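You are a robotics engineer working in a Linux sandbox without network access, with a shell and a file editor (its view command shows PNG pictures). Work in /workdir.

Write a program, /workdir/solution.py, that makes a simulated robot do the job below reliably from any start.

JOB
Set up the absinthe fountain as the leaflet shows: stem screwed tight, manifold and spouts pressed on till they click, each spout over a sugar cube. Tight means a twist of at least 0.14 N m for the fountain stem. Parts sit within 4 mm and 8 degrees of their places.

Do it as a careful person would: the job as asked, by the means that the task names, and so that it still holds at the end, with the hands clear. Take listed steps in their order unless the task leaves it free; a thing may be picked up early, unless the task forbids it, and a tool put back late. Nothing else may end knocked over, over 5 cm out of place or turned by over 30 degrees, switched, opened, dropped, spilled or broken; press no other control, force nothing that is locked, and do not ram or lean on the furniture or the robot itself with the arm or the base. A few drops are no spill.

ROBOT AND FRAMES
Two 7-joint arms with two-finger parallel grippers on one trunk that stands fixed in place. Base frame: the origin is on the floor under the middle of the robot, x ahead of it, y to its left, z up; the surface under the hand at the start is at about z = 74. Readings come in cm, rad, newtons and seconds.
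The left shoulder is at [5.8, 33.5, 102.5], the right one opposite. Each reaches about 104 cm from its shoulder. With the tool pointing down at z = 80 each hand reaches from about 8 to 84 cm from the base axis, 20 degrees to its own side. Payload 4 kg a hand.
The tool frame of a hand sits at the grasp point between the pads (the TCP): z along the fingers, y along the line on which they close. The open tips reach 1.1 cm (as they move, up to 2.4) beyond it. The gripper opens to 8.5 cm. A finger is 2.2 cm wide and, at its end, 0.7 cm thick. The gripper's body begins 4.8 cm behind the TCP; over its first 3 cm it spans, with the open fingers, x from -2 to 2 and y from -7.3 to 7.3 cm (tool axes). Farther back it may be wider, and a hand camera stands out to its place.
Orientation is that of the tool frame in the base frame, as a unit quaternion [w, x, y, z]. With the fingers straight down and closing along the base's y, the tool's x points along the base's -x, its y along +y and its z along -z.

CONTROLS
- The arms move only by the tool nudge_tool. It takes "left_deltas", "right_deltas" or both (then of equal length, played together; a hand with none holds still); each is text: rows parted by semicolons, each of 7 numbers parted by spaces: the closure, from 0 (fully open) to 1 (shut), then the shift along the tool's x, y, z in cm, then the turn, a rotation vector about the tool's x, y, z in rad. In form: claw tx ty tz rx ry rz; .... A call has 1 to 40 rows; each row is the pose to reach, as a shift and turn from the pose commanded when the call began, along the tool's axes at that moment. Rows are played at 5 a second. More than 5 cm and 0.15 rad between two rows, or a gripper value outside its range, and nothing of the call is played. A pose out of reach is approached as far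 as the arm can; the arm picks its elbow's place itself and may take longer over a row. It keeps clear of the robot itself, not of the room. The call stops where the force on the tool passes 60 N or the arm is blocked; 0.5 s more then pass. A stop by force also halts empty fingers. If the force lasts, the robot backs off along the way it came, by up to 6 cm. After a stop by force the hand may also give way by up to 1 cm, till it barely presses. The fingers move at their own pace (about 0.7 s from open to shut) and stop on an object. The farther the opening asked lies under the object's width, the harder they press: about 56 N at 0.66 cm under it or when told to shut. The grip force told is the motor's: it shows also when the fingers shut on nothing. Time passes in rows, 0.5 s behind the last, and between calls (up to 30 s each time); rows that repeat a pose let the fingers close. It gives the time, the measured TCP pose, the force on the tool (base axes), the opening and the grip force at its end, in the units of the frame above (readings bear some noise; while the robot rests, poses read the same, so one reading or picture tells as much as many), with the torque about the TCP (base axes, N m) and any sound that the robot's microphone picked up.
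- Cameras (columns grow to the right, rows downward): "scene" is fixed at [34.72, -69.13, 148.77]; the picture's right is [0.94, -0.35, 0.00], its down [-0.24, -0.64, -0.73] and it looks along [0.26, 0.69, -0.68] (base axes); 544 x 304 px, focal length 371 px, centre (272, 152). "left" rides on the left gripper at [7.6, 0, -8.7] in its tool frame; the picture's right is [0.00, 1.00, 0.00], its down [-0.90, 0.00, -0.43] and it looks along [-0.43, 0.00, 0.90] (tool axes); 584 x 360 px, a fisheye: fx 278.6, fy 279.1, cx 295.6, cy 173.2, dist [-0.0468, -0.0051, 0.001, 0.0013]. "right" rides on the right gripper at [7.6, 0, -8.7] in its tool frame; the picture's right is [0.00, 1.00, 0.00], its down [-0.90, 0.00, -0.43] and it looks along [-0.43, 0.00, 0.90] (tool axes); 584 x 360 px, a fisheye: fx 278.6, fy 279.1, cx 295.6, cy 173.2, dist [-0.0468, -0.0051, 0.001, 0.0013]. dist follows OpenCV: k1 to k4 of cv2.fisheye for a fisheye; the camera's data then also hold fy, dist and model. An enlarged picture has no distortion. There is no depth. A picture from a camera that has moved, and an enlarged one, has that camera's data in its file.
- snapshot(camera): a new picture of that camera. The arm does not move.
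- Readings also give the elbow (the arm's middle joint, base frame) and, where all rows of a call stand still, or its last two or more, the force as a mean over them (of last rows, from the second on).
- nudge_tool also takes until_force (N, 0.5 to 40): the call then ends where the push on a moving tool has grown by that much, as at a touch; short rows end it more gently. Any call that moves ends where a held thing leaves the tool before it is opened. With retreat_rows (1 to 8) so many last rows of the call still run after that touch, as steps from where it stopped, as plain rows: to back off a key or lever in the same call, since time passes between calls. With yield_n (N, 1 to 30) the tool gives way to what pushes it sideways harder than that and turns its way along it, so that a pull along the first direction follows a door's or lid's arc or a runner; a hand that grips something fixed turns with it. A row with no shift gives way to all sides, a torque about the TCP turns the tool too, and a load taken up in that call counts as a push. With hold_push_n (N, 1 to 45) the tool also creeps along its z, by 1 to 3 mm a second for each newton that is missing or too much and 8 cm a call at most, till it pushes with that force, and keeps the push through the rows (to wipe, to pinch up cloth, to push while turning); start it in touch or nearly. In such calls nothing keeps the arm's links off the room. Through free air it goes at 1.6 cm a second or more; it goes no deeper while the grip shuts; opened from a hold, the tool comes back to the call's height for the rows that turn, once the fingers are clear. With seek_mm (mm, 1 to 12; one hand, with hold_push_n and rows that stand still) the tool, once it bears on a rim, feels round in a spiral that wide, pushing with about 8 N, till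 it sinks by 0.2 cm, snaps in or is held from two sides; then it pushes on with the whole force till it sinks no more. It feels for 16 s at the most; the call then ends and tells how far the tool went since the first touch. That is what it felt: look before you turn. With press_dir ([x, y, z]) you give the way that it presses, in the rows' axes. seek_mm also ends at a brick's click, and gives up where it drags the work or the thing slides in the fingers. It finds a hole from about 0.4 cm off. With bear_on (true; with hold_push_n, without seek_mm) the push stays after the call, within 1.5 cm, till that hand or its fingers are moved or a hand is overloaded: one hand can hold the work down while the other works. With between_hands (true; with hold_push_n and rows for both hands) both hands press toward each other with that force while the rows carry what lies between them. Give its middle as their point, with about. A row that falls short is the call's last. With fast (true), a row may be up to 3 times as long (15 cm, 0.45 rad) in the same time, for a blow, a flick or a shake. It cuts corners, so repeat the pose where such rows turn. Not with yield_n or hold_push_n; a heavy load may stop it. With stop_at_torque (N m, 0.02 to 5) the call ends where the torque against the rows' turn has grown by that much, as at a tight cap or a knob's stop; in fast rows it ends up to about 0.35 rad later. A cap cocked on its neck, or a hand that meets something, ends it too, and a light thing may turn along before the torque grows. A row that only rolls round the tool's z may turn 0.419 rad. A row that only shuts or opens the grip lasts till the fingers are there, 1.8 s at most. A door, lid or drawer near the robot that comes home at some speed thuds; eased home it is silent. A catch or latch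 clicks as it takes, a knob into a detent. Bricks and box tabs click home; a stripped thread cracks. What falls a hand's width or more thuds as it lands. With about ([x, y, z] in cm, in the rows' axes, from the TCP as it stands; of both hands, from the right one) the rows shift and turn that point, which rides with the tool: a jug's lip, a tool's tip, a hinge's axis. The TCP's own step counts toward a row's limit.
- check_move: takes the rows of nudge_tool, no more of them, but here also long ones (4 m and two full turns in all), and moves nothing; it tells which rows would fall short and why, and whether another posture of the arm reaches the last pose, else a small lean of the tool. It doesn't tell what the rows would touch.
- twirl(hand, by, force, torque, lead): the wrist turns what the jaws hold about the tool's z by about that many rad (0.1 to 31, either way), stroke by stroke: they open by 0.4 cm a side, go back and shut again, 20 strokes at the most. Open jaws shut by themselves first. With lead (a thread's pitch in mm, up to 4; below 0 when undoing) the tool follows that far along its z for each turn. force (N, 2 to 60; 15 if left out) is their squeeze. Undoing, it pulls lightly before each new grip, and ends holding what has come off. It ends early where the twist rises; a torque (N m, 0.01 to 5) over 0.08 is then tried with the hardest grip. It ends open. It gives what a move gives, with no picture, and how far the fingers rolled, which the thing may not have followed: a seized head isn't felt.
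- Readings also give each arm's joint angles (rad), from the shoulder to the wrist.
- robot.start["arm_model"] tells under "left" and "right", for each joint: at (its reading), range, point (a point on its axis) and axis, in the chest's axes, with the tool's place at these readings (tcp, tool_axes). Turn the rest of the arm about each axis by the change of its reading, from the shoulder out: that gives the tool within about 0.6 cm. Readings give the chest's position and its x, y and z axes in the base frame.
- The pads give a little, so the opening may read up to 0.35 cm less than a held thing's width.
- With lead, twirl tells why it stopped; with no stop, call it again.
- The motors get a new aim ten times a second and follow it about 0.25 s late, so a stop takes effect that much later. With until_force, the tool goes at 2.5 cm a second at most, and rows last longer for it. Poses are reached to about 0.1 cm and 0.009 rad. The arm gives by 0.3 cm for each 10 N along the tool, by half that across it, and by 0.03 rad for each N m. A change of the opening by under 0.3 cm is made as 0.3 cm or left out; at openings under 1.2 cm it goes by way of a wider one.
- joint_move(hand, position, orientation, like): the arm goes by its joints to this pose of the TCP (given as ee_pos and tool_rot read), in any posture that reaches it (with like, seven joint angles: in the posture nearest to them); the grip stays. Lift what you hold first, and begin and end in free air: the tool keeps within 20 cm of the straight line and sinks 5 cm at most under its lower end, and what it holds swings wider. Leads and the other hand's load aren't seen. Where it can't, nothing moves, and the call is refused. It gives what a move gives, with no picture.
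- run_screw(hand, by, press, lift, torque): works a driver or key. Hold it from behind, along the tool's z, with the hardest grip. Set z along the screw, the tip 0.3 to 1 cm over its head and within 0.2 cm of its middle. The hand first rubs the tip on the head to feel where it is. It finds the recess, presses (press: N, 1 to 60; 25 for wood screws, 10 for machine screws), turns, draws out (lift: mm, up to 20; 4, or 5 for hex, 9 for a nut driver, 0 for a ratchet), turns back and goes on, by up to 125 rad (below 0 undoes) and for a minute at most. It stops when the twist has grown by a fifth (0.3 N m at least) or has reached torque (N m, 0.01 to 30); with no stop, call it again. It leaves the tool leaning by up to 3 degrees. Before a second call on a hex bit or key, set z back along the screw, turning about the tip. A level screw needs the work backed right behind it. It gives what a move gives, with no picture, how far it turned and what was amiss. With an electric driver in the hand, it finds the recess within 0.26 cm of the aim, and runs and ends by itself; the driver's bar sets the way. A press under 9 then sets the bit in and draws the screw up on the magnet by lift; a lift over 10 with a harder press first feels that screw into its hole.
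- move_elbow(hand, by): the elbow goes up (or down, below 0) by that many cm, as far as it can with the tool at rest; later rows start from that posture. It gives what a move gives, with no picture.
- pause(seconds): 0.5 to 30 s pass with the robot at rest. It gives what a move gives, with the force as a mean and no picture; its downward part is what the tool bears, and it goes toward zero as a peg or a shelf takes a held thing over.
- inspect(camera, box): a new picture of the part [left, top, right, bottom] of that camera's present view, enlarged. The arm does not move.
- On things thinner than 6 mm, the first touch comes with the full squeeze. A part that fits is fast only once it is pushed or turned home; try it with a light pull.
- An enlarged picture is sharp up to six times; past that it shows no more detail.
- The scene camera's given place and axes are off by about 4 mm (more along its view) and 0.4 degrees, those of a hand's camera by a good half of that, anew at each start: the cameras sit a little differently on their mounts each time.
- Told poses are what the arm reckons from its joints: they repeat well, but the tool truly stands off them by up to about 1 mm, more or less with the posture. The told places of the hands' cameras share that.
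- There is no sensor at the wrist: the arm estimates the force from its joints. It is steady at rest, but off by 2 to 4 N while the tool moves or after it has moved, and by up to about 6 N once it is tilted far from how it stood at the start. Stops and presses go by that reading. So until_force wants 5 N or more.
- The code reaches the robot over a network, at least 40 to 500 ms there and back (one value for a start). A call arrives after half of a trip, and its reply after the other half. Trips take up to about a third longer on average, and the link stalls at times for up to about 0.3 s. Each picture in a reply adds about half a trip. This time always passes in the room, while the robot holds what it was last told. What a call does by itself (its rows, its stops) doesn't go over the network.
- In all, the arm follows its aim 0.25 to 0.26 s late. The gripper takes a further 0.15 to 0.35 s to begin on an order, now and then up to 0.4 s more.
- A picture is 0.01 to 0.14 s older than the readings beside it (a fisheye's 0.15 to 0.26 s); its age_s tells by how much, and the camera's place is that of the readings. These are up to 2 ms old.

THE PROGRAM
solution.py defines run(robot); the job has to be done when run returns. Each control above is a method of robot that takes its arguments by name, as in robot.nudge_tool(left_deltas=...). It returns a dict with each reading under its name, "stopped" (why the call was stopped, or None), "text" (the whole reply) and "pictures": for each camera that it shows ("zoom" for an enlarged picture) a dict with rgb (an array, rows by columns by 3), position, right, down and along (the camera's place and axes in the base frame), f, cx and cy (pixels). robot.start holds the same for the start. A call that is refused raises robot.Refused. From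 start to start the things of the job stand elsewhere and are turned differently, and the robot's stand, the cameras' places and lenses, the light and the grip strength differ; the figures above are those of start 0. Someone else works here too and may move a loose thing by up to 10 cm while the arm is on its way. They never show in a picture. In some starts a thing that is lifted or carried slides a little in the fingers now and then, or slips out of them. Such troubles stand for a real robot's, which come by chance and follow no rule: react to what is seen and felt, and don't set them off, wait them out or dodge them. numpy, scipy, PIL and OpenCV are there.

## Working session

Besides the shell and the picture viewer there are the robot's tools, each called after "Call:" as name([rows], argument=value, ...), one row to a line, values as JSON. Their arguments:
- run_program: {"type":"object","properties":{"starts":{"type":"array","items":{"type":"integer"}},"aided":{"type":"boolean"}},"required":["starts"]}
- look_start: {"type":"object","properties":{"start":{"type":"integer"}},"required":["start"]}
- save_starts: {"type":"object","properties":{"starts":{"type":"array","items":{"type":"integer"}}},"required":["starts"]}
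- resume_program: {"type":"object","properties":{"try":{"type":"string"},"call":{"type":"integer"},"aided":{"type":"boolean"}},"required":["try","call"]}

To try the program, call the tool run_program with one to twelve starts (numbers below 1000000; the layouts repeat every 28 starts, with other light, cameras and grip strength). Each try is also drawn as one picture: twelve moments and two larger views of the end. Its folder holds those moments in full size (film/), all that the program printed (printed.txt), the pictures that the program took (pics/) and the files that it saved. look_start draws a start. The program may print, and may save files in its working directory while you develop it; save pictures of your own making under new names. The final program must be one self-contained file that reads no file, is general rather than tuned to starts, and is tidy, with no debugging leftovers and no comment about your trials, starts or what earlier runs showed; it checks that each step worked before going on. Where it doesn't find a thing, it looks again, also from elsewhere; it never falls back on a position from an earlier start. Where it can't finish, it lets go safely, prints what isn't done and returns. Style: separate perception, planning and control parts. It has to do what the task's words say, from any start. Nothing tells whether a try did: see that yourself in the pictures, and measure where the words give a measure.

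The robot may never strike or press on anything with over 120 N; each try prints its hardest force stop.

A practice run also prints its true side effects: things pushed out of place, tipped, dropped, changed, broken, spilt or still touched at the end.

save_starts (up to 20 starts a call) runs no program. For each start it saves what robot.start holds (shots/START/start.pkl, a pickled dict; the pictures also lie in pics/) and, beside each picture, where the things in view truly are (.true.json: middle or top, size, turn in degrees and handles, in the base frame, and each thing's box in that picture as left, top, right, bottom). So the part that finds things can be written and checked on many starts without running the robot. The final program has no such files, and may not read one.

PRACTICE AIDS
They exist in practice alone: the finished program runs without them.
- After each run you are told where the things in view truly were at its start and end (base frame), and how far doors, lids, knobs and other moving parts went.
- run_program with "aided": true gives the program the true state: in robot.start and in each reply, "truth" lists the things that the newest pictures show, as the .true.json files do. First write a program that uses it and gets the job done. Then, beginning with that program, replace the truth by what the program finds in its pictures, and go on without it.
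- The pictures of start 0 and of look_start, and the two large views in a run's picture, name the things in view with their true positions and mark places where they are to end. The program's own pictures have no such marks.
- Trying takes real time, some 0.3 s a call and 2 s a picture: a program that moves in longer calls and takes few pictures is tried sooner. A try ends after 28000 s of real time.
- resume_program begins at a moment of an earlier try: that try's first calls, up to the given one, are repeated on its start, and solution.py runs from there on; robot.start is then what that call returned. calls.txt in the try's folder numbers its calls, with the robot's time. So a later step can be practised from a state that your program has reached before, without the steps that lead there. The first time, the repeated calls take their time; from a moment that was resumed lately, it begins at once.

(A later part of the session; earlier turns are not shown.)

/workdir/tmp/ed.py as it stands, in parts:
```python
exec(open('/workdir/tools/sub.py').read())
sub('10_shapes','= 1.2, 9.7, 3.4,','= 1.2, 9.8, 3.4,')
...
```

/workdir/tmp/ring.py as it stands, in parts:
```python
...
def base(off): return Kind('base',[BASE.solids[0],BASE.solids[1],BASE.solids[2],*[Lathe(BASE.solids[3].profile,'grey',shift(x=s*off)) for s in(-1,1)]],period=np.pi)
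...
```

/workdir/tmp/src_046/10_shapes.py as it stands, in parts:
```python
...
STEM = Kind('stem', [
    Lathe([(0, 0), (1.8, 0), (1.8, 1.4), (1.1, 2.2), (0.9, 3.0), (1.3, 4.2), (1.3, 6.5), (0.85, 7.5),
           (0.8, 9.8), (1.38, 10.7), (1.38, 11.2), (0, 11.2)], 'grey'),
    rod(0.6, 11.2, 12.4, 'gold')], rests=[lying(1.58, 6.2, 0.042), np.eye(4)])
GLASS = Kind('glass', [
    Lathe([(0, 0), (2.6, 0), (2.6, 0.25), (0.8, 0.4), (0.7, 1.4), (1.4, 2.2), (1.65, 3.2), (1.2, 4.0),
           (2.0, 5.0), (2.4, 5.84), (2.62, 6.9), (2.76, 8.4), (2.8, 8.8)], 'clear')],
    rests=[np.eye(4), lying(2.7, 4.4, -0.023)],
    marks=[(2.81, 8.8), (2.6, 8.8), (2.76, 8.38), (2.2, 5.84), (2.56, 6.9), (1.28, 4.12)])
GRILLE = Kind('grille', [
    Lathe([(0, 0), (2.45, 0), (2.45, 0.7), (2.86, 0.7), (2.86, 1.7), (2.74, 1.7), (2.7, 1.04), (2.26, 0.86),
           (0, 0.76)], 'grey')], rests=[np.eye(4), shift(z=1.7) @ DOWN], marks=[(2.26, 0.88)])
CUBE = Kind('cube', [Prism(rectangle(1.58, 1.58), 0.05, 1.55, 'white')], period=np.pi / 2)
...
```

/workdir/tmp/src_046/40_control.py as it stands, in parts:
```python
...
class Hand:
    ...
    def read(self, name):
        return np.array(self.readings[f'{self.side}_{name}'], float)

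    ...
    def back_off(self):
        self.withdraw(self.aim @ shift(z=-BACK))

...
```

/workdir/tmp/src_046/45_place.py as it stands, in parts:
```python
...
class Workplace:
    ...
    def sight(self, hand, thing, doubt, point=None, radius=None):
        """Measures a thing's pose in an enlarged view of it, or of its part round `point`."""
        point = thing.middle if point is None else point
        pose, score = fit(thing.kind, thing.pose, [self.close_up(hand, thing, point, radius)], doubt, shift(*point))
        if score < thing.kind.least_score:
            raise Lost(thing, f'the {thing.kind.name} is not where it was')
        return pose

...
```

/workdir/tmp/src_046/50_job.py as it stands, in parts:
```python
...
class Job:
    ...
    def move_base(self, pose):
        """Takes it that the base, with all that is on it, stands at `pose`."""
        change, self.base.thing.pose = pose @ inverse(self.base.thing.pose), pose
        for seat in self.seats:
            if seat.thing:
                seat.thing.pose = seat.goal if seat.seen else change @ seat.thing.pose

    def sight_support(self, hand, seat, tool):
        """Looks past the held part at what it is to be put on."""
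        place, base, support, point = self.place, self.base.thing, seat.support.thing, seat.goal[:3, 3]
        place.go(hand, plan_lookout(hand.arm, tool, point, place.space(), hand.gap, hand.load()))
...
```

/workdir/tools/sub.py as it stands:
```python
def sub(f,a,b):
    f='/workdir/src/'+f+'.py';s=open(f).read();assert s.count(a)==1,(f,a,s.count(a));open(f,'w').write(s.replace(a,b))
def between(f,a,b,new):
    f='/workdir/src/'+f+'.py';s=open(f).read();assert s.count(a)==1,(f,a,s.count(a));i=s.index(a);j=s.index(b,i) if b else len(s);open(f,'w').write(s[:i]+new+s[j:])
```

```bash
cd /workdir; cat src/45_place.py; cat tmp/yw.py; cat tools/build.sh
```

```text
# ------------------------------------------------- looking round the workplace

STOCK = {LEAFLET: 1, BASE: 1, BLOCK: 1, SEAL: 1, SPOUT: 2, GLOBE: 1, GLASS: 2, STEM: 1, MANIFOLD: 1,
         GRILLE: 2, LID: 1, CUBE: 2}
HIDDEN_BY_FINGERS = (CUBE,)  # Gripped, these show no sides; they are taken to sit midway between the pads.
SURVEYS = [[(x, y) for y, way in ((48, 1), (21, -1), (-33, 1), (-6, -1)) for x in (44, 62, 79)[::way]],
           [(x, y) for y, way in ((58, 1), (34, -1), (10, 1), (-40, 1), (-16, -1)) for x in (38, 54, 72)[::way]]]


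class Workplace:
    """The things on the table as far as they are known, and the looking that keeps this true."""

    def __init__(self, hands):
        self.hands, self.surveys = hands, itertools.cycle(SURVEYS)
        self.things, self.phantoms = [], []

    def other(self, hand):
        return self.hands[hand is self.hands[0]]

    def nearest_hands(self, point):
        return sorted(self.hands, key=lambda hand: np.linalg.norm(point - hand.arm.shoulder))

    def loose(self, *kinds):
        return [thing for thing in self.things if thing.kind in kinds and not thing.fitted]

    def space(self, hand=None, without=()):
        """What is in a hand's way; till the leaflet is found, that is all up to its height."""
        apart = [*without] + [each.held for each in self.hands]
        return Space([thing for thing in self.things if thing not in apart], hand and self.other(hand).balls(),
                     TABLE if self.loose(LEAFLET) else TABLE + 25)

    def park(self, hand):
        if distance(hand.pose, hand.home) > 1:
            hand.travel(hand.home, self.space(hand))

    def go(self, hand, tool):
        """Takes a hand to a pose, with the other one out of the way if that can be."""
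        with contextlib.suppress(NoWay):
            self.park(self.other(hand))
        hand.travel(tool, self.space(hand))

    def covers(self, hand, point, thing=None):
        """Balls round what the hands put between a camera and a point, but for the thing looked at."""
        eye = apply(hand.pose, CAMERA_MOUNT[:3, 3])
        other = self.other(hand)
        balls = other.arm.balls(other.joints, other.gap)
        if hand.held not in (None, thing):
            points = hand.held.surface()[::3]
            balls = np.vstack([balls, np.c_[points, np.full(len(points), 0.7)]])
        return balls[np.linalg.norm(balls[:, :3] - eye, axis=1) < np.linalg.norm(point - eye) + 0.5]

    def look_down(self, hand, point, height):
        """Takes a hand to where it looks down on a point, and tells whether there is such a place."""
        tool = plan_view(hand.arm, hand.joints, point, height, self.space(), hand.gap, hand.load())
        if tool is not None:
            self.go(hand, tool)
        return tool is not None

    def overview(self, points, low=TABLE_LOW, high=TABLE_HIGH):
        """Views from above on some points of the table, put together."""
        views = []
        for point in np.c_[points, np.full(len(points), TABLE)]:
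            for height, hand in itertools.product((29.5, 37), self.nearest_hands(point)):
                if self.look_down(hand, point, height):
                    views.append(hand.snapshot(self.covers(hand, point)))
                    break
        if not views:
            raise Trouble('no hand gets a view of the table')
        return Overview(views, np.maximum(low, TABLE_LOW), np.minimum(high, TABLE_HIGH), bool(self.things))

    def overviews(self, near):
        """Ever more overviews: round a point if one is given, then of the whole table."""
        for angles in () if near is None else (around(4), around(4) + np.pi / 4):
            points = near[:2] + 10 * np.c_[np.cos(angles), np.sin(angles)]
            yield self.overview(points.clip((38, -42), (82, 62)), near[:2] - 26, near[:2] + 26)
        for _ in SURVEYS:
            yield self.overview(next(self.surveys))

    def missing(self):
        counts = {kind: count - sum(thing.kind is kind for thing in self.things) for kind, count in STOCK.items()}
        return {kind: count for kind, count in counts.items() if count}

    def take_stock(self, near=None):
        """Looks till all things are found, or till there is nowhere else to look from."""
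        confusable = {LID, GRILLE} <= set(self.missing())
        for overview in self.overviews(near):
            for kinds in ([LEAFLET], [BASE], [BLOCK], STOCK):
                wanted = {kind: count for kind, count in self.missing().items() if kind in kinds}
                self.things += overview.identify(wanted, self.things, self.phantoms)
            if not self.missing():
                break
        else:
            self.phantoms.clear()
        if confusable and self.loose(LID):
            self.tell_lid_from_grilles()

    def tell_lid_from_grilles(self):
        """From afar they look alike; the first that shows no holes when seen close up is the lid."""
        lid = self.loose(LID)[0]
        for thing in [lid] + self.loose(GRILLE):
            if max(tilt_of(lid.pose), tilt_of(thing.pose)) < 0.1:
                for hand in itertools.islice(self.viewpoints(thing), 1):
                    if not shows_holes(self.close_up(hand, thing, thing.middle), thing.pose):
                        lid.kind, thing.kind = thing.kind, LID
                        return

    def look_for_missed(self, afresh):
        """Looks for the things that were missed or, `afresh`, for all loose parts, to tell them apart anew."""
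        missed = [thing for thing in self.things if thing.missed]
        self.phantoms += missed
        if afresh:
            for hand in self.hands:
                self.park(hand)
            missed += [thing for thing in self.loose(*GRASPS) if thing not in [hand.held for hand in self.hands]]
        self.things = [thing for thing in self.things if thing not in missed]
        if missed:
            self.take_stock(missed[0].middle if len(missed) == 1 else None)

    def close_up(self, hand, thing, point, radius=None):
        return hand.inspect(point, radius or thing.kind.radius + 1.5, self.covers(hand, point, thing))

    def sight(self, hand, thing, doubt, point=None, radius=None):
        """Measures a thing's pose in an enlarged view of it, or of its part round `point`."""
        point = thing.middle if point is None else point
        pose, score = fit(thing.kind, thing.pose, [self.close_up(hand, thing, point, radius)], doubt, shift(*point))
        if score < thing.kind.least_score:
            raise Lost(thing, f'the {thing.kind.name} is not where it was')
        return pose

    def sight_loose(self, hand, thing):
        """Measures the pose of a thing on the table; after a fall it may lie aslant or the other way up."""
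        kind, flat = thing.kind, resting_doubt(thing, 0.45)
        if not thing.upset:
            return self.sight(hand, thing, flat)
        poses = [thing.pose]
        if abs(thing.pose[2, 2]) > 0.99 and any(rest[2, 2] < -0.99 for rest in kind.rests):
            poses.append(thing.pose @ shift(*kind.middle) @ turn(x=np.pi) @ shift(*-kind.middle))
        view, doubts = self.close_up(hand, thing, thing.middle), [flat, [0.35, 0.35, 0.2, 0.12, 0.12, flat[5]]]
        pose, score = max((fit_widely(kind, pose, [view], doubts, shift(*thing.middle), 0.07) for pose in poses),
                          key=lambda found: found[1])
        if score < (0.26 if kind.colour == 'clear' and tilt_of(pose) > 0.5 else 0.42):
            raise Lost(thing, f'the {kind.name} is not where it was')
        return pose

    def sight_between_fingers(self, hand, thing):
        """Corrects the pose of a resting thing that the fingers are at, and tells whether it shows there."""
        view = self.close_up(hand, thing, thing.middle)
        pose, score = fit(thing.kind, thing.pose, [view], resting_doubt(thing, 0.14))
        if score > judge(thing.kind, thing.pose, [view])[0]:
            thing.pose = pose
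        return score > 0.1

    def sight_offered(self, hand, thing):
        """Measures the pose of what the other hand holds out."""
        doubts = [0.25, 0.25, 0, 0, 0, 0], [0.3, 0.3, 0.1, 0.02, 0.02, 0]
        view = self.close_up(hand, thing, thing.middle)
        pose, score = fit_sparingly(thing.kind, thing.pose, [view], doubts, thing.pose @ shift(*thing.kind.middle))
        if score < 0.6 * thing.kind.least_score:
            raise Trouble(f'the {thing.kind.name} does not show where it is held out')
        return pose

    def sight_held(self, hand, wary=False):
        """Measures how the held thing sits between the fingers, and tells whether that is about as it was gripped.

        If `wary`, as in front of other parts, it takes a clear change to overrule the last measurement.
        """
        thing = hand.held
        spin, roll = 0.015 * bool(thing.kind.period), 0.03 if thing.kind is SEAL else 0.012
        doubts = [[0.1, 0.05, 0, 0, 0, spin], [0.2, 0.04, 0.18, roll, 0.06, spin]]
        view, pivot = self.close_up(hand, thing, thing.middle), hand.pose @ shift(z=1.5)
        if thing.kind in HIDDEN_BY_FINGERS:
            pose, score = fit(thing.kind, thing.pose, [view], [0.1, 0, 0, 0, 0, 0], pivot)
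        else:
            pose, score = fit_widely(thing.kind, thing.pose, [view], doubts, pivot)
        change = np.linalg.norm(apply(pose, thing.kind.surface) - thing.surface(), axis=1).max()
        gain = score - judge(thing.kind, thing.pose, [view])[0]
        if (change > 0.16 and gain > 0.12) if wary else gain > 0.01:
            thing.pose, hand.hold = pose, inverse(hand.pose) @ pose
        shows = score > 0.6 * thing.kind.least_score or thing.kind in HIDDEN_BY_FINGERS
        return shows and tilt_of(hand.hold @ hand.grasp.pose) < (0.15 if thing.kind is SEAL else 0.3)

    def viewpoints(self, thing):
        """Hands that look at a thing: first from where they are, then from other places."""
        yield from [hand for hand in self.hands if np.linalg.norm(hand.pose[:3, 3] - thing.top) < 14]
        for height, hand in itertools.product((9, 16), self.nearest_hands(thing.top)):
            if self.look_down(hand, thing.top, height):
                yield hand

    def sight_fitted(self, hand, thing, support=None):
        """The pose in which a fitted thing shows, or None.

        With a `support`, that is measured in the same view, and the thing is taken to lie flat on it.
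        """
        kind, spin = thing.kind, 0.04 * bool(thing.kind.period)
        views, flat = [self.close_up(hand, support or thing, thing.top)], [0.25, 0.25, 0, 0, 0, spin]
        if support:
            pose, score = fit(support.kind, support.pose, views, resting_doubt(support, 0.25))
            if score > support.kind.least_score:
                thing.pose, support.pose = pose @ inverse(support.pose) @ thing.pose, pose
            pose, score = fit(kind, thing.pose, views, flat)
        else:
            doubts = flat, [0.3, 0.3, 0.35, 0.05, 0.05, spin], [0.5, 0.5, 0.6, 0.2, 0.2, spin]
            pose, score = fit_widely(kind, thing.pose, views, doubts, shift(*thing.top))
        if kind in (GRILLE, CUBE) and not shows_holes(views[0], support.pose if support else pose):
            return None  # The rim of a bare glass would pass for a grille.
        return pose if score > kind.least_score else None

    def sightings(self, thing, support=None):
        """The poses in which a fitted thing shows from one viewpoint after another."""
        poses = (self.sight_fitted(hand, thing, support) for hand in itertools.islice(self.viewpoints(thing), 3))
        return (pose for pose in poses if pose is not None)

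    def calibrate(self, hand, misgivings):
        """Finds how a hand's camera sits on its mount, by looking at one upright round thing from all round."""
        def awkwardness(thing):
            return abs(np.hypot(*(thing.middle - hand.arm.shoulder)[:2]) - 48) + 50 * misgivings[thing.kind]

        upright = [thing for thing in self.loose(GRILLE, SEAL, LID, MANIFOLD) if tilt_of(thing.pose) < 0.1]
        thing = min(upright, key=awkwardness, default=None)
        if thing is None:
            raise Trouble('there is nothing to calibrate the cameras on')
        misgivings[thing.kind] += 1
        x, y, _ = thing.top - hand.arm.shoulder
        hand.mount_error, views = np.eye(4), []
        self.park(self.other(hand))
        for k, (back, aside) in enumerate([(9, 0), (23, 7), (9, 0), (23, -7)] * 2):
            for more in (0, 4, 8):
                yaw = np.arctan2(y, x) + hand.outward * (0.4 + k * np.pi / 4)
                tool = shift(*thing.top) @ turn(z=yaw) @ DOWN @ shift(0, aside, -back - more)
                posture = hand.arm.solve(tool)
                if posture is not None and self.space(hand).clearance(hand.arm.balls(posture, hand.gap)) > 2:
                    self.go(hand, tool)
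                    views.append(self.close_up(hand, thing, thing.middle))
                    break
        hand.mount_error, hand.calibrated = estimate_mount_error(views, thing), True
        misgivings.clear()


import glob,re,numpy as np
for f in sorted(glob.glob('/workdir/runs/04[01457]*/log.txt')):
    o=[]
    for l in open(f):
        m=re.search(r'sight_support/sight base .* yaw=(\S+) \| TRUE .* yaw=(\S+)',l)
        if m: o.append((float(m[1]),float(m[2])))
    if o:
        e=[(a-b+90)%180-90 for a,b in o];t=[(b-o[0][1]+90)%180-90 for a,b in o]
        print(f.split('/')[3][4:],'err',' '.join(f'{x:.1f}' for x in e[:6]),'| turned',' '.join(f'{x:.0f}' for x in t[:6]))
#!/bin/bash
cd /workdir; cat src/*.py > solution.py; for f in "$@"; do cat dev/$f.py >> solution.py; done; python3 -c "import solution" && wc -l solution.py; rm -rf __pycache__
```

```bash
cd /workdir; cat src/40_control.py; ls runs | tail -20
```

```text
# ------------------------------------------------------------------ control

GIVE = 0.13  # How far at most the tool stays behind its aim for each newton on it.


class Hand:
    """One arm with its gripper and its camera."""

    def __init__(self, robot, side, readings):
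        self.robot, self.side, self.readings = robot, side, readings
        self.arm = Kinematics(robot.start['arm_model'][side], robot.start['chest position'])
        self.outward = np.sign(self.arm.shoulder[1])
        self.home = shift(33, 46 * self.outward, TABLE + 32) @ turn(z=0.9 * self.outward) @ DOWN
        self.aim = self.pose
        self.claw = float(np.clip(1 - self.gap / FULL_GAP, 0, 1))
        self.mount_error, self.calibrated = np.eye(4), False
        self.held = self.hold = self.grasp = None
        self.clicked = False

    def read(self, name):
        return np.array(self.readings[f'{self.side}_{name}'], float)

    @property
    def pose(self):
        w, x, y, z = self.read('tool_rot')
        pose = shift(*self.read('ee_pos'))
        pose[:3, :3] = Rotation.from_quat([x, y, z, w]).as_matrix()
        return pose

    @property
    def gap(self):
        return float(self.read('finger_gap'))

    @property
    def joints(self):
        return self.read('joint angles')

    @property
    def force(self):
        return self.read('contact_force')

    def load(self):
        """Points of the held thing in the tool frame."""
        return None if self.held is None else apply(self.hold, self.held.kind.surface[::5])

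    def tool_for(self, pose):
        """The tool pose that puts the held thing at `pose`."""
        return pose @ inverse(self.hold)

    def balls(self):
        return self.arm.balls(self.joints, self.gap, self.load())

    def feels(self, grasp):
        """Whether the fingers are closed on something as wide as the grasp expects."""
        return -0.55 - grasp.give < self.gap - grasp.width < 0.55 and self.read('gripper_force') > 0.8

    def call(self, control, **arguments):
        try:
            reply = getattr(self.robot, control)(**arguments)
        except self.robot.Refused as refusal:
            raise Refusal(f'{control} was refused: {refusal}') from None
        self.readings.update(reply)
        self.clicked |= 'snap' in str(reply.get('heard'))
        if self.held is not None:
            thing = self.held
            thing.pose = self.pose @ self.hold
            if not self.feels(self.grasp):
                self.held, self.aim = None, self.pose
                raise Lost(thing, f'the {thing.kind.name} slipped out of the {self.side} hand')
        return reply

    def play(self, poses, **options):
        """Plays tool poses as rows, and keeps track of the commanded pose."""
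        steps = [inverse(self.aim) @ pose for pose in poses]
        rows = [[self.claw, *step[:3, 3], *rotation_vector(step)] for step in steps]
        text = '; '.join(' '.join(f'{value:.4f}' for value in row) for row in rows)
        reply = self.call('nudge_tool', **{f'{self.side}_deltas': text}, **options)
        reached = distance(self.pose, poses[-1]) < 1.5 + GIVE * np.linalg.norm(self.force)
        self.aim = poses[-1] if reached and not reply['stopped'] else self.pose
        return reply

    def line(self, target, step=2.0, **options):
        """Moves the tool straight toward a pose, and tells whether nothing stopped it."""
        way = inverse(self.aim) @ target
        spin = rotation_vector(way)
        count = int(min(40, 1 + max(np.linalg.norm(way[:3, 3]) / step, np.linalg.norm(spin) / 0.1)))
        shares = np.arange(1, count + 1) / count
        poses = [self.aim @ shift(*way[:3, 3] * share) @ turn(*spin * share) for share in shares]
        return not self.play(poses, **options)['stopped']

    def move(self, target, step=2.0, **options):
        if not self.line(target, step, **options) or distance(self.pose, target) > 0.5:
            raise Trouble(f'the {self.side} hand did not get where it should')

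    def grip(self, gap, sink=0.0):
        self.claw = float(np.clip(1 - gap / FULL_GAP, 0, 1))
        self.play([lifted(self.aim, -depth) for depth in (np.linspace(0, sink, 7) if sink else [0])])

    def take(self, thing, grasp):
        """Closes the fingers on a thing."""
        self.grip(grasp.width - grasp.squeeze)
        if not self.feels(grasp):
            self.grip(grasp.opening)
            raise Lost(thing, f'the {self.side} fingers did not close on the {thing.kind.name}')
        self.held, self.hold, self.grasp = thing, inverse(self.pose) @ thing.pose, grasp

    def release(self):
        """Lets go; a finger in the seal's bore comes free of the rubber by sliding a little deeper."""
        depth, self.held = 0.4 * (self.held.kind is SEAL and self.grasp.fits), None
        self.grip(self.grasp.opening, depth)

    def withdraw(self, target):
        """Moves out to a pose; fingers that come off something can end the first try early."""
        if not self.line(target):
            self.line(target)

    def back_off(self):
        self.withdraw(self.aim @ shift(z=-BACK))

    def swing(self, joints, pose=None, splits=2):
        """Moves by the joints to a posture; a move that is refused is split in two."""
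        pose = self.arm.forward(joints)[0] if pose is None else pose
        x, y, z, w = Rotation.from_matrix(pose[:3, :3]).as_quat().tolist()
        try:
            reply = self.call('joint_move', hand=self.side, position=pose[:3, 3].tolist(),
                              orientation=[w, x, y, z], like=joints.tolist())
        except Refusal:
            if not splits:
                raise
            self.swing((self.joints + joints) / 2, None, splits - 1)
            self.swing(joints, pose, splits - 1)
            return
        self.aim = self.pose if reply['stopped'] else pose
        if reply['stopped']:
            raise Trouble(f'the {self.side} arm was stopped on its way: {reply["stopped"]}')

    def travel(self, target, space):
        """Goes to a tool pose by a way that is clear."""
        goal = self.arm.solve(target)
        route = None if goal is None else plan_route(self.arm, self.joints, goal, space, self.gap, self.load())
        if route is None:
            raise NoWay(f'the {self.side} arm finds no clear way')
        for stop in route[:-1]:
            self.swing(stop)
        self.swing(goal, target)

    def approach(self, target):
        """Moves toward a pose, and tells whether it got there without meeting anything."""
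        return self.line(target, step=0.5, until_force=9) or distance(self.pose, target) < 0.2

    def touch_down(self, target):
        """Lowers the tool gently toward a pose, till it touches."""
        self.line(target, step=0.15, until_force=6)

    def press(self, limit, leeway=0.6):
        """Presses down till a click or till the force is at its limit; then eases off.

        The tool gives way sideways, and stops when it is led aside by more than `leeway`.
        """
        free, start = self.force, self.pose
        self.touch_down(lifted(self.aim, -2.0))
        for _ in range(18):
            x, y, push = self.force - free
            if self.clicked or push > limit or np.linalg.norm((self.pose - start)[:2, 3]) > leeway:
                break
            self.play([shift(0.015 * x, 0.015 * y, -min(0.4, 0.03 * (limit + 4 - push))) @ self.aim] * 3)
        self.line(self.pose, step=0.4)

    def twirl(self, torque, lead):
        """Turns what stands between the fingers for some strokes, and tells whether the twist rose to `torque`."""
        reply = self.call('twirl', hand=self.side, by=25, force=20, torque=torque, lead=lead)
        self.aim = self.pose
        return 'rose to the torque' in str(reply['stopped'])

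    def view(self, picture, covers):
        fingers = apply(self.pose, finger_shells(self.gap))
        return View(picture, self.pose, self.mount_error, np.vstack([fingers, shells(covers)]))

    def snapshot(self, covers):
        return self.view(self.call('snapshot', camera=self.side)['pictures'][self.side], covers)

    def inspect(self, point, radius, covers):
        """An enlarged view of what lies within `radius` of a point."""
        lens = Lens(self.robot.start['pictures'][self.side], self.pose @ CAMERA_MOUNT)
        half = np.clip(lens.focal[0] * radius / np.linalg.norm(point - lens.eye), 30, 170)
        centre = lens.project(point).clip(half, lens.size - 1 - half)
        box = np.r_[centre - half, centre + half].round().astype(int).tolist()
        return self.view(self.call('inspect', camera=self.side, box=box)['pictures']['zoom'], covers)


044_start93
044_start94
045_start113
045_start115
045_start117
045_start118
045_start120
045_start121
045_start122
045_start123
046_start14
046_start15
046_start16
046_start17
046_start18
046_start19
046_start20
046_start21
047_start20
047_start48
```

```bash
cd /workdir; cat dev/debug.py; cat dev/short.py; cat src/00_head.py
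```

```text
# ---- dev only: logging
import time as _time, pickle as _pickle, traceback as _tb, sys as _sys
np.set_printoptions(precision=2,suppress=True,linewidth=200)
def LOG(*a):
    with open('log.txt','a') as f: f.write(' '.join(map(str,a))+'\n')
_print=print
def print(*a): LOG('!!',*a);_print(*a)
_call=Hand.call
_N=[0];_TRUTH=[[]];_REC=[]
_f=lambda v,n=2:' '.join(f'{x:.{n}f}' for x in v)
def _logged(s,control,**kw):
    _N[0]+=1;got=[]
    class R:
        Refused=s.robot.Refused
        def __getattr__(_,n):
            def g(**k): r=getattr(real,n)(**k);got.append(r);return r
            return g
    real=s.robot;s.robot=R()
    try: return _call(s,control,**kw)
    except Trouble as e:
        LOG('#'+str(_N[0]),s.side[0],control,'TROUBLE',e);raise
    finally:
        s.robot=real
        if got:
            r=got[0]
            if control in('snapshot','inspect'):
                _TRUTH[0]=r.get('truth') or []
                if r.get('heard'): LOG(f"#{_N[0]} {control} heard: {r['heard']}")
            else:
                extra=[l for l in r['text'].split('\n') if not l.startswith(('t:','left_','right_','chest','left joints','right joints'))]
                extra=[l.replace("the force on the tool changed by as much as was asked; the commanded pose now lies on the row's line, as far along as the tool got","UNTIL")[:330] for l in extra]
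                o=' '.join(f'{k}={v}' for k,v in kw.items() if k not in('hand','position','orientation','like') and 'deltas' not in k)
                LOG(f"#{_N[0]} {r.get('t')} {s.side[0]} {control[:5]} {o} p={_f(s.pose[:3,3])} F={_f(s.force,1)} g={s.gap}/{s.read('gripper_force')} {' | '.join(extra)}")
Hand.call=_logged
_LONG={'base':'fountain base','glass':'absinthe glass','grille':'sugar grille','cube':'sugar cube','spout':'drip spout','seal':'rubber seal','globe':'water globe','lid':'fountain lid','stem':'fountain stem','manifold':'manifold'}
_BOX={'base':(0,0,1.5),'glass':(0,0,4.4),'grille':(0,0,.85),'cube':(0,0,.8),'spout':(3.125,0,.475),'seal':(0,0,1.5),'globe':(0,0,5.5),'lid':(0,0,2.05),'stem':(0,0,6.2),'manifold':(0,0,2.5)}
def _vs(kind,pose):
    c=apply(pose,_BOX[kind.name]);ts=[t for t in _TRUTH[0] if t['name']==_LONG[kind.name]]
    o=f'c={_f(c)} tilt={np.degrees(tilt_of(pose)):.1f} yaw={np.degrees(yaw_of(pose)):.1f}'
    if ts:
        t=min(ts,key=lambda t:np.linalg.norm(c-t['centre']));o+=f" | TRUE d={_f(c-t['centre'])} tilt={t['tilt']} yaw={t['yaw']} z={t['foot_top_z']}"
    return o
def _note(kind,pose,P,s,v,doubt,pivot,who,extra=''):
    LOG(f"#{_N[0]}    {who[1]}/{who[0]} {kind.name} s={s:.2f} (was {judge(kind,pose,[v])[0]:.2f}{extra}) moved {_f(apply(P,kind.middle)-apply(pose,kind.middle))} {np.degrees(np.linalg.norm(rotation_vector(P@inverse(pose)))):.1f}deg",_vs(kind,P))
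    im=v.rgb[:,:,::-1].copy();im[~v.valid]//=2
    for u in v.project(kind.edges(P,v.eye)[0]): cv2.circle(im,(int(u[0]*16),int(u[1]*16)),14,(0,0,255),-1,cv2.LINE_AA,4)
    cv2.putText(im,f'{_N[0]} {who[1]} {s:.2f}',(4,24),0,0.8,(0,255,255),2);cv2.imwrite(f'v{_N[0]:04d}.jpg',im)
    _REC.append(dict(n=_N[0],who=who,kind=kind.name,pose=pose,P=P,s=s,doubt=doubt,pivot=pivot,truth=[t for t in _TRUTH[0] if t['name']==_LONG[kind.name]],
        view={k:(cv2.imencode('.png',np.uint8(x))[1] if k in('rgb','valid') else x) for k,x in v.__dict__.items() if k not in('edges','colours')}))
_fit=fit;_LAST=[]
def fit(kind,pose,views,doubt,pivot=None):
    P,s=_fit(kind,pose,views,doubt,pivot);_LAST.append(s)
    who=[_sys._getframe(k).f_code.co_name for k in(1,2)]
    if who[0].startswith(('sight','tell')): _note(kind,pose,P,s,views[0],doubt,pivot,[w.strip('<>') for w in who])
    return P,s
def _wrap(f):
    def g(kind,pose,views,doubts,pivot,*m):
        who=[_sys._getframe(k).f_code.co_name for k in(1,2)]
        if who[0]=='fit_widely': return f(kind,pose,views,doubts,pivot,*m)
        _LAST.clear();P,s=f(kind,pose,views,doubts,pivot,*m)
        L=_LAST[:len(doubts)]+([max(_LAST[len(doubts):])] if len(_LAST)>len(doubts) else [])
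        _note(kind,pose,P,s,views[0],doubts,pivot,[w.strip('<>') for w in who],' '+'/'.join(f'{x:.2f}' for x in L))
        return P,s
    return g
fit_sparingly=_wrap(fit_sparingly);fit_widely=_wrap(fit_widely)
_pr=plan_rake
def plan_rake(arms,thing,space):
    r=_pr(arms,thing,space);LOG('== rake',thing.kind.name,_f(thing.middle,1),r and ('LR'[int(r[0].shoulder[1]<0)],_f(apply(r[1],[0,0,2.45]),1),_f(apply(r[2],[0,0,2.45]),1),_f(r[1][:3,2])));return r
_pt=plan_transfer
def plan_transfer(arms,thing,*a,**k):
    T=_pt(arms,thing,*a,**k);nm=lambda st:'LR'[int(st.arm.shoulder[1]<0)]+f'{st.cost:.1f} w{st.grasp.width} tilt {180-np.degrees(tilt_of(st.tool)):.0f}'
    LOG('== plan',thing.kind.name,_f(thing.middle,1),nm(T.pick),'meet' if T.meeting else '>',nm(T.place),'final' if T.final else 'relay',_f(T.place.pose[:3,3],1));return T
_id=Overview.identify
def _identify(s,wanted,*a):
    r=_id(s,wanted,*a)
    if wanted: LOG('== found',len(r),'of',sum(wanted.values()),[(t.kind.name,_f(t.middle,1),round(np.degrees(tilt_of(t.pose)))) for t in r])
    return r
Overview.identify=_identify
_run=run
def run(robot):
    t=_time.time()
    try: _run(robot)
    except Exception: LOG(_tb.format_exc());_print(_tb.format_exc()[-600:])
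    LOG('== real',round(_time.time()-t),'calls',_N[0]);_pickle.dump(_REC,open('rec.pkl','wb'))

# ---- dev only: leave out glasses, grilles and cubes
_ls=leaflet_steps
def leaflet_steps(base): return [s for s in _ls(base) if s.kind not in (GLASS,GRILLE,CUBE)]
"""Sets up the absinthe fountain in the order of its leaflet.

The file has these parts: geometry and the shapes of the things; perception (edge
models fitted to the hand cameras' pictures); planning (kinematics, routes, grasps);
control (the hands); the looking that keeps track of the things; and the job itself.
Lengths are in cm, angles in rad, forces in N; a pose is a 4 x 4 matrix in the
robot's base frame.
"""
import contextlib
import copy
import itertools
from collections import Counter
from dataclasses import dataclass
from functools import cached_property

import cv2
import numpy as np
from scipy import ndimage, optimize
from scipy.spatial import cKDTree
from scipy.spatial.transform import Rotation

TABLE = 74.0
TABLE_LOW, TABLE_HIGH = np.array([22.0, -56.0]), np.array([104.0, 74.0])


class Trouble(Exception):
    """A step did not go as it should; the message says how."""


class Refusal(Trouble):
    """The robot would not begin a move."""


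class NoWay(Trouble):
    """No route keeps clear of what is round the arm."""


class Lost(Trouble):
    """A thing is not where it was thought to be; it is marked to be looked for."""

    def __init__(self, thing, message):
        super().__init__(message)
        thing.missed = True


# ----------------------------------------------------------------- geometry

def shift(x=0.0, y=0.0, z=0.0):
    pose = np.eye(4)
    pose[:3, 3] = x, y, z
    return pose


def turn(x=0.0, y=0.0, z=0.0):
    """The pose of a rotation vector."""
    pose = np.eye(4)
    pose[:3, :3] = cv2.Rodrigues(np.array([x, y, z], float))[0]
    return pose


def inverse(pose):
    return np.linalg.inv(pose)


def apply(pose, points):
    return np.asarray(points, float) @ pose[:3, :3].T + pose[:3, 3]


def lifted(pose, height):
    return shift(z=height) @ pose


def rotation_vector(pose):
    return Rotation.from_matrix(pose[:3, :3]).as_rotvec()


def yaw_of(pose):
    return np.arctan2(pose[1, 0], pose[0, 0])


def tilt_of(pose):
    return np.arccos(np.clip(pose[2, 2], -1, 1))


def distance(a, b):
    return np.linalg.norm(a[:3, 3] - b[:3, 3])


def height_over(a, b):
    return a[2, 3] - b[2, 3]


def unit(vectors):
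    return vectors / (np.linalg.norm(vectors, axis=-1, keepdims=True) + 1e-12)


def around(count):
    return np.arange(count) * 2 * np.pi / count


UP = np.array([0.0, 0.0, 1.0])
DOWN = turn(y=np.pi)
```

```bash
cd /workdir; cat > tmp/e48.py <<'EOF'
exec(open('/workdir/tools/sub.py').read())
sub('50_job', """            thing.pose = seat.goal
        hand.back_off()
""", """            thing.pose = seat.goal
        hand.back_off()
        if seat.kind is STEM:  # Tightening may turn the base.
            self.move_base(self.place.sight(hand, self.base.thing, [0.35, 0.35, 0, 0, 0, 0.03]))
""")
EOF
python3 tmp/e48.py; diff -r tmp/src_046 src; cat > dev/first.py <<'EOF'

# ---- dev only: stem, glasses, grilles and cubes only
_ls=leaflet_steps
def leaflet_steps(base): return [s for s in _ls(base) if s.kind in (STEM,GLASS,GRILLE,CUBE)]
EOF
tools/build.sh debug first
```

```text
diff -r tmp/src_046/50_job.py src/50_job.py
264a265,266
>         if seat.kind is STEM:  # Tightening may turn the base.
>             self.move_base(self.place.sight(hand, self.base.thing, [0.35, 0.35, 0, 0, 0, 0.03]))
2243 solution.py
```

Call:
run_program(starts=[20,48,56,57,59,61,63,66], aided=true)

```text
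start 20: the program ran to its end; ended at 619 s after 282 calls; force stops 0; side effects: none; picture: runs/048_start20/film.png
truly, at the start (base frame, cm): fountain base middle [47.2, 15.9, 75.5], turned 77.0 degrees; absinthe glass middle [31.7, 30.7, 78.4], turned -106.0 degrees; sugar grille middle [60.5, 26.5, 74.8], turned -146.0 degrees; sugar cube middle [66.2, -10.6, 76.8], turned -93.0 degrees; absinthe glass middle [56.0, 35.3, 78.4], turned -175.0 degrees; sugar grille middle [71.1, 52.3, 74.8], turned 73.0 degrees; sugar cube middle [66.4, -14.4, 76.8], turned -79.0 degrees; drip spout middle [33.0, -11.6, 74.7], turned 173.0 degrees; drip spout middle [71.1, 9.7, 74.7], turned 139.0 degrees; rubber seal middle [43.7, -8.9, 75.5], turned 133.0 degrees; water globe middle [73.7, -30.7, 79.5], turned -12.0 degrees; fountain lid middle [42.5, -29.9, 76.0], turned -17.0 degrees; fountain stem middle [61.3, 8.8, 75.6], turned -101.0 degrees; manifold middle [54.5, -9.5, 76.5], turned 38.0 degrees; spout block middle [65.1, -12.6, 75.0], turned -86.0 degrees
truly, at the end (base frame, cm): fountain base middle [47.2, 15.9, 75.5], turned 76.0 degrees; absinthe glass middle [44.7, 6.5, 79.6], turned -135.0 degrees; sugar grille middle [49.6, 25.3, 84.1], turned -159.0 degrees; sugar cube middle [49.6, 25.3, 84.8], turned -105.0 degrees; absinthe glass middle [49.6, 25.3, 79.6], turned -174.0 degrees; sugar grille middle [44.8, 6.5, 84.1], turned 28.0 degrees; sugar cube middle [44.8, 6.6, 84.8], turned -14.0 degrees; drip spout middle [33.0, -11.6, 74.7], turned 173.0 degrees; drip spout middle [71.1, 9.7, 74.7], turned 139.0 degrees; rubber seal middle [43.7, -8.9, 75.5], turned 133.0 degrees; water globe middle [73.7, -30.7, 79.5], turned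 -12.0 degrees; fountain lid middle [42.5, -29.9, 76.0], turned -17.0 degrees; fountain stem middle [47.2, 15.9, 82.0], turned -89.0 degrees; manifold middle [54.5, -9.5, 76.5], turned 38.0 degrees; violet bottle middle [59.0, -67.5, 81.0], turned -60.0 degrees
Setback: the grille slipped out of the left hand.
Setback: the grille slipped out of the left hand.

start 48: the program ran to its end; ended at 601 s after 244 calls; force stops 0; side effects: none; picture: runs/048_start48/film.png
truly, at the start (base frame, cm): fountain base middle [47.2, 15.8, 75.5], turned 77.0 degrees; absinthe glass middle [31.7, 30.7, 78.4], turned -106.0 degrees; sugar grille middle [60.5, 26.5, 74.8], turned -146.0 degrees; sugar cube middle [66.2, -10.6, 76.8], turned -93.0 degrees; absinthe glass middle [56.0, 35.3, 78.4], turned -175.0 degrees; sugar grille middle [71.1, 52.3, 74.8], turned 73.0 degrees; sugar cube middle [66.4, -14.4, 76.8], turned -79.0 degrees; drip spout middle [33.0, -11.6, 74.7], turned 173.0 degrees; drip spout middle [71.1, 9.7, 74.7], turned 139.0 degrees; rubber seal middle [43.7, -8.9, 75.5], turned 133.0 degrees; water globe middle [73.7, -30.7, 79.5], turned -12.0 degrees; fountain lid middle [42.5, -29.9, 76.0], turned -17.0 degrees; fountain stem middle [61.3, 8.8, 75.6], turned -101.0 degrees; manifold middle [54.5, -9.5, 76.5], turned 38.0 degrees; spout block middle [65.1, -12.6, 75.0], turned -86.0 degrees; fountain leaflet middle [87.5, 15.7, 87.3], turned -90.0 degrees
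truly, at the end (base frame, cm): fountain base middle [47.3, 15.8, 75.5], turned 75.0 degrees; absinthe glass middle [44.7, 6.4, 79.6], turned -136.0 degrees; sugar grille middle [49.8, 25.2, 84.1], turned -161.0 degrees; sugar cube middle [49.8, 25.3, 84.8], turned -105.0 degrees; absinthe glass middle [49.8, 25.2, 79.6], turned -175.0 degrees; sugar grille middle [44.8, 6.3, 84.1], turned 27.0 degrees; sugar cube middle [44.8, 6.4, 84.8], turned -15.0 degrees; drip spout middle [33.0, -11.6, 74.7], turned 173.0 degrees; drip spout middle [71.1, 9.7, 74.7], turned 139.0 degrees; rubber seal middle [43.7, -8.9, 75.5], turned 133.0 degrees; water globe middle [73.7, -30.7, 79.5], turned -12.0 degrees; fountain lid middle [42.5, -29.9, 76.0], turned -17.0 degrees; fountain stem middle [47.3, 15.8, 82.0], turned -88.0 degrees; manifold middle [54.5, -9.5, 76.5], turned 38.0 degrees; violet bottle middle [59.0, -67.5, 81.0], turned -60.0 degrees

start 56: the program ran to its end; ended at 656 s after 269 calls; force stops 0; side effects: none; picture: runs/048_start56/film.png
truly, at the start (base frame, cm): fountain base middle [51.2, 11.3, 75.5], turned -88.0 degrees; absinthe glass middle [76.8, 37.5, 78.4], turned 29.0 degrees; sugar grille middle [77.4, 17.0, 74.8], turned 146.0 degrees; sugar cube middle [68.1, -6.0, 76.8], turned -59.0 degrees; absinthe glass middle [67.3, 58.0, 78.4], turned 40.0 degrees; sugar grille middle [56.5, 45.1, 74.8], turned 159.0 degrees; sugar cube middle [70.4, -9.0, 76.8], turned -45.0 degrees; drip spout middle [67.3, 6.2, 74.7], turned 24.0 degrees; drip spout middle [67.6, 14.2, 74.7], turned 10.0 degrees; rubber seal middle [55.3, -13.9, 75.5], turned 82.0 degrees; water globe middle [78.1, -32.3, 79.5], turned -93.0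 degrees; fountain lid middle [56.5, -32.9, 76.0], turned 6.0 degrees; fountain stem middle [80.7, 46.6, 75.6], turned 170.0 degrees; manifold middle [46.9, -13.5, 76.5], turned 113.0 degrees; spout block middle [68.3, -8.2, 75.0], turned -52.0 degrees
truly, at the end (base frame, cm): fountain base middle [51.2, 11.3, 75.5], turned -88.0 degrees; absinthe glass middle [50.9, 21.1, 79.6], turned -1.0 degrees; sugar grille middle [51.5, 1.5, 84.1], turned 134.0 degrees; sugar cube middle [51.0, 20.9, 84.8], turned 1.0 degrees; absinthe glass middle [51.5, 1.5, 79.6], turned -3.0 degrees; sugar grille middle [50.9, 21.0, 84.1], turned 131.0 degrees; sugar cube middle [51.7, 1.3, 84.8], turned -86.0 degrees; drip spout middle [67.3, 6.2, 74.7], turned 24.0 degrees; drip spout middle [67.6, 14.2, 74.7], turned 10.0 degrees; rubber seal middle [55.3, -13.9, 75.5], turned 82.0 degrees; water globe middle [78.1, -32.3, 79.5], turned -93.0 degrees; fountain lid middle [56.5, -32.9, 76.0], turned 6.0 degrees; fountain stem middle [51.2, 11.3, 82.0], turned 51.0 degrees; manifold middle [46.9, -13.5, 76.5], turned 113.0 degrees
Setback: the glass is no longer at the fingers.

start 57: the program ran to its end; ended at 639 s after 257 calls; force stops 0; side effects: none; picture: runs/048_start57/film.png
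truly, at the start (base frame, cm): fountain base middle [54.4, 7.0, 75.5], turned -76.0 degrees; absinthe glass middle [68.9, 43.5, 78.4], turned -64.0 degrees; sugar grille middle [55.7, 35.8, 74.8], turned 144.0 degrees; sugar cube middle [70.8, -9.7, 76.8], turned -106.0 degrees; absinthe glass middle [37.0, 18.7, 78.4], turned -70.0 degrees; sugar grille middle [45.5, 33.2, 74.8], turned 100.0 degrees; sugar cube middle [70.2, -13.4, 76.8], turned -92.0 degrees; drip spout middle [38.1, -36.7, 74.7], turned -89.0 degrees; drip spout middle [79.6, -25.5, 74.7], turned -63.0 degrees; rubber seal middle [40.0, -8.8, 75.5], turned 74.0 degrees; water globe middle [62.1, -43.1, 79.5], turned 165.0 degrees; fountain lid middle [56.0, -24.5, 76.0], turned 48.0 degrees; fountain stem middle [70.6, 16.4, 75.6], turned -92.0 degrees; manifold middle [45.5, -23.3, 76.5], turned -95.0 degrees; spout block middle [69.3, -11.4, 75.0], turned -99.0 degrees
truly, at the end (base frame, cm): fountain base middle [54.4, 7.0, 75.5], turned -76.0 degrees; absinthe glass middle [56.8, -2.5, 79.6], turned -110.0 degrees; sugar grille middle [56.9, -2.6, 84.1], turned 112.0 degrees; sugar cube middle [52.2, 16.3, 84.8], turned -165.0 degrees; absinthe glass middle [52.1, 16.4, 79.6], turned -55.0 degrees; sugar grille middle [52.1, 16.3, 84.1], turned 85.0 degrees; sugar cube middle [57.0, -2.6, 84.8], turned -76.0 degrees; drip spout middle [38.1, -36.7, 74.7], turned -89.0 degrees; drip spout middle [79.6, -25.5, 74.7], turned -63.0 degrees; rubber seal middle [40.0, -8.8, 75.5], turned 74.0 degrees; water globe middle [62.1, -43.1, 79.5], turned 165.0 degrees; fountain lid middle [56.0, -24.5, 76.0], turned 48.0 degrees; fountain stem middle [54.4, 7.0, 82.0], turned 125.0 degrees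; manifold middle [45.5, -23.3, 76.5], turned -95.0 degrees

start 59: the program ran to its end; ended at 597 s after 245 calls; force stops 0; side effects: none; picture: runs/048_start59/film.png
truly, at the start (base frame, cm): fountain base middle [43.7, 10.5, 75.5], turned -1.0 degrees; absinthe glass middle [64.0, 16.6, 78.4], turned 123.0 degrees; sugar grille middle [52.2, 23.0, 74.8], turned 173.0 degrees; sugar cube middle [65.9, -8.5, 76.8], turned -96.0 degrees; absinthe glass middle [53.5, 50.0, 78.4], turned -34.0 degrees; sugar grille middle [54.7, 62.6, 74.8], turned 90.0 degrees; sugar cube middle [66.0, -12.3, 76.8], turned -82.0 degrees; drip spout middle [65.1, 7.6, 74.7], turned -32.0 degrees; drip spout middle [53.8, -5.5, 74.7], turned 119.0 degrees; rubber seal middle [62.3, -33.9, 75.5], turned 130.0 degrees; water globe middle [54.6, -18.0, 79.5], turned -180.0 degrees; fountain lid middle [41.0, -12.3, 76.0], turned -82.0 degrees; fountain stem middle [57.7, 36.5, 75.6], turned 66.0 degrees; manifold middle [76.5, -18.5, 76.5], turned 77.0 degrees; spout block middle [64.8, -10.5, 75.0], turned -89.0 degrees; fountain leaflet middle [84.6, 15.5, 87.3], turned -90.0 degrees
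truly, at the end (base frame, cm): fountain base middle [43.7, 10.5, 75.5], turned -1.0 degrees; absinthe glass middle [53.5, 10.3, 79.6], turned 107.0 degrees; sugar grille middle [53.6, 10.3, 84.1], turned 157.0 degrees; sugar cube middle [53.6, 10.4, 84.8], turned 179.0 degrees; absinthe glass middle [34.0, 10.6, 79.6], turned -80.0 degrees; sugar grille middle [34.1, 10.6, 84.1], turned 29.0 degrees; sugar cube middle [34.1, 10.6, 84.8], turned -1.0 degrees; drip spout middle [65.1, 7.6, 74.7], turned -32.0 degrees; drip spout middle [53.8, -5.5, 74.7], turned 119.0 degrees; rubber seal middle [62.3, -33.9, 75.5], turned 130.0 degrees; water globe middle [54.6, -18.0, 79.5], turned -180.0 degrees; fountain lid middle [41.0, -12.3, 76.0], turned -82.0 degrees; fountain stem middle [43.7, 10.5, 82.0], turned 125.0 degrees; manifold middle [76.5, -18.5, 76.5], turned 77.0 degrees; violet bottle middle [59.0, -67.5, 81.0], turned -60.0 degrees

start 61: the program ran to its end; ended at 595 s after 246 calls; force stops 0; side effects: none; picture: runs/048_start61/film.png
truly, at the start (base frame, cm): fountain base middle [70.7, 15.0, 75.5], turned 82.0 degrees; absinthe glass middle [75.2, 47.8, 78.4], turned -43.0 degrees; sugar grille middle [58.4, -2.2, 74.8], turned 108.0 degrees; sugar cube middle [70.5, -13.5, 76.8], turned -82.0 degrees; absinthe glass middle [45.7, 22.9, 78.4], turned -152.0 degrees; sugar grille middle [73.4, 36.3, 74.8], turned 90.0 degrees; sugar cube middle [71.5, -17.1, 76.8], turned -68.0 degrees; drip spout middle [57.9, 6.4, 74.7], turned 26.0 degrees; drip spout middle [78.2, -14.9, 74.7], turned -77.0 degrees; rubber seal middle [63.9, -30.4, 75.5], turned -153.0 degrees; water globe middle [74.8, -32.3, 79.5], turned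 -19.0 degrees; fountain lid middle [39.5, -14.3, 76.0], turned -39.0 degrees; fountain stem middle [47.3, 34.0, 75.6], turned -133.0 degrees; manifold middle [56.7, -14.4, 76.5], turned 29.0 degrees; spout block middle [69.8, -15.6, 75.0], turned -75.0 degrees
truly, at the end (base frame, cm): fountain base middle [70.7, 15.0, 75.5], turned 82.0 degrees; absinthe glass middle [72.2, 24.7, 79.6], turned -82.0 degrees; sugar grille middle [69.4, 5.5, 84.1], turned 115.0 degrees; sugar cube middle [72.2, 24.9, 84.8], turned -8.0 degrees; absinthe glass middle [69.4, 5.4, 79.6], turned -160.0 degrees; sugar grille middle [72.2, 24.8, 84.1], turned 67.0 degrees; sugar cube middle [69.5, 5.5, 84.8], turned -99.0 degrees; drip spout middle [57.9, 6.4, 74.7], turned 26.0 degrees; drip spout middle [78.2, -14.9, 74.7], turned -77.0 degrees; rubber seal middle [63.9, -30.4, 75.5], turned -153.0 degrees; water globe middle [74.8, -32.3, 79.5], turned -19.0 degrees; fountain lid middle [39.5, -14.3, 76.0], turned -39.0 degrees; fountain stem middle [70.7, 15.0, 82.0], turned -108.0 degrees; manifold middle [56.7, -14.4, 76.5], turned 29.0 degrees

start 63: the program ran to its end; ended at 707 s after 264 calls; force stops 0; side effects: none; picture: runs/048_start63/film.png
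truly, at the start (base frame, cm): fountain base middle [57.4, 20.8, 75.5], turned -179.0 degrees; absinthe glass middle [85.9, 37.2, 78.4], turned 162.0 degrees; sugar grille middle [47.6, 36.7, 74.8], turned -9.0 degrees; sugar cube middle [72.8, -9.9, 76.8], turned -96.0 degrees; absinthe glass middle [65.1, 47.6, 78.4], turned 53.0 degrees; sugar grille middle [38.0, 41.1, 74.8], turned 90.0 degrees; sugar cube middle [72.9, -13.7, 76.8], turned -82.0 degrees; drip spout middle [55.6, 6.2, 74.7], turned 47.0 degrees; drip spout middle [34.0, -10.1, 74.7], turned -98.0 degrees; rubber seal middle [43.6, -12.8, 75.5], turned 23.0 degrees; water globe middle [62.9, -29.9, 79.5], turned -89.0 degrees; fountain lid middle [62.3, -7.1, 76.0], turned -108.0 degrees; fountain stem middle [64.7, 35.1, 75.6], turned 74.0 degrees; manifold middle [66.6, 8.8, 76.5], turned -10.0 degrees; spout block middle [71.6, -11.9, 75.0], turned -89.0 degrees
truly, at the end (base frame, cm): fountain base middle [57.4, 20.8, 75.5], turned -179.0 degrees; absinthe glass middle [67.2, 21.1, 79.6], turned 147.0 degrees; sugar grille middle [67.3, 21.1, 84.1], turned -27.0 degrees; sugar cube middle [67.3, 21.0, 84.8], turned -90.0 degrees; absinthe glass middle [47.7, 20.7, 79.6], turned 23.0 degrees; sugar grille middle [47.8, 20.7, 84.1], turned 61.0 degrees; sugar cube middle [47.6, 20.6, 84.8], turned 0.0 degrees; drip spout middle [55.6, 6.2, 74.7], turned 47.0 degrees; drip spout middle [34.0, -10.1, 74.7], turned -98.0 degrees; rubber seal middle [43.6, -12.8, 75.5], turned 23.0 degrees; water globe middle [62.9, -29.9, 79.5], turned -89.0 degrees; fountain lid middle [62.3, -7.1, 76.0], turned -108.0 degrees; fountain stem middle [57.4, 20.8, 82.0], turned -80.0 degrees; manifold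 middle [66.6, 8.8, 76.5], turned -10.0 degrees

start 66: the program ran to its end; ended at 683 s after 259 calls; force stops 0; side effects: none; picture: runs/048_start66/film.png
truly, at the start (base frame, cm): fountain base middle [54.4, 24.6, 75.5], turned -8.0 degrees; absinthe glass middle [52.0, 37.8, 78.4], turned -141.0 degrees; sugar grille middle [65.9, 47.6, 74.8], turned 96.0 degrees; sugar cube middle [69.9, -13.0, 76.8], turned -99.0 degrees; absinthe glass middle [57.3, 52.5, 78.4], turned 66.0 degrees; sugar grille middle [75.8, 35.7, 74.8], turned -70.0 degrees; sugar cube middle [69.8, -16.8, 76.8], turned -85.0 degrees; drip spout middle [78.8, -7.2, 74.7], turned 126.0 degrees; drip spout middle [37.9, -27.3, 74.7], turned -7.0 degrees; rubber seal middle [59.1, -34.2, 75.5], turned -149.0 degrees; water globe middle [76.3, -35.0, 79.5], turned -120.0 degrees; fountain lid middle [57.7, -16.4, 76.0], turned -120.0 degrees; fountain stem middle [71.9, 6.8, 75.6], turned -160.0 degrees; manifold middle [53.9, 7.1, 76.5], turned -62.0 degrees; spout block middle [68.6, -14.9, 75.0], turned -92.0 degrees
truly, at the end (base frame, cm): fountain base middle [54.4, 24.6, 75.5], turned -9.0 degrees; absinthe glass middle [44.8, 26.3, 79.6], turned -151.0 degrees; sugar grille middle [44.9, 26.3, 84.1], turned 72.0 degrees; sugar cube middle [44.8, 26.4, 84.8], turned -10.0 degrees; absinthe glass middle [64.1, 23.1, 79.6], turned 42.0 degrees; sugar grille middle [64.1, 23.0, 84.1], turned -81.0 degrees; sugar cube middle [64.0, 23.1, 84.8], turned -6.0 degrees; drip spout middle [78.8, -7.2, 74.7], turned 126.0 degrees; drip spout middle [37.9, -27.3, 74.7], turned -7.0 degrees; rubber seal middle [59.1, -34.2, 75.5], turned -149.0 degrees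; water globe middle [76.3, -35.0, 79.5], turned -120.0 degrees; fountain lid middle [57.7, -16.4, 76.0], turned -120.0 degrees; fountain stem middle [54.4, 24.6, 82.0], turned -94.0 degrees; manifold middle [53.9, 7.1, 76.5], turned -62.0 degrees
Setback: the grille slipped out of the left hand.
```

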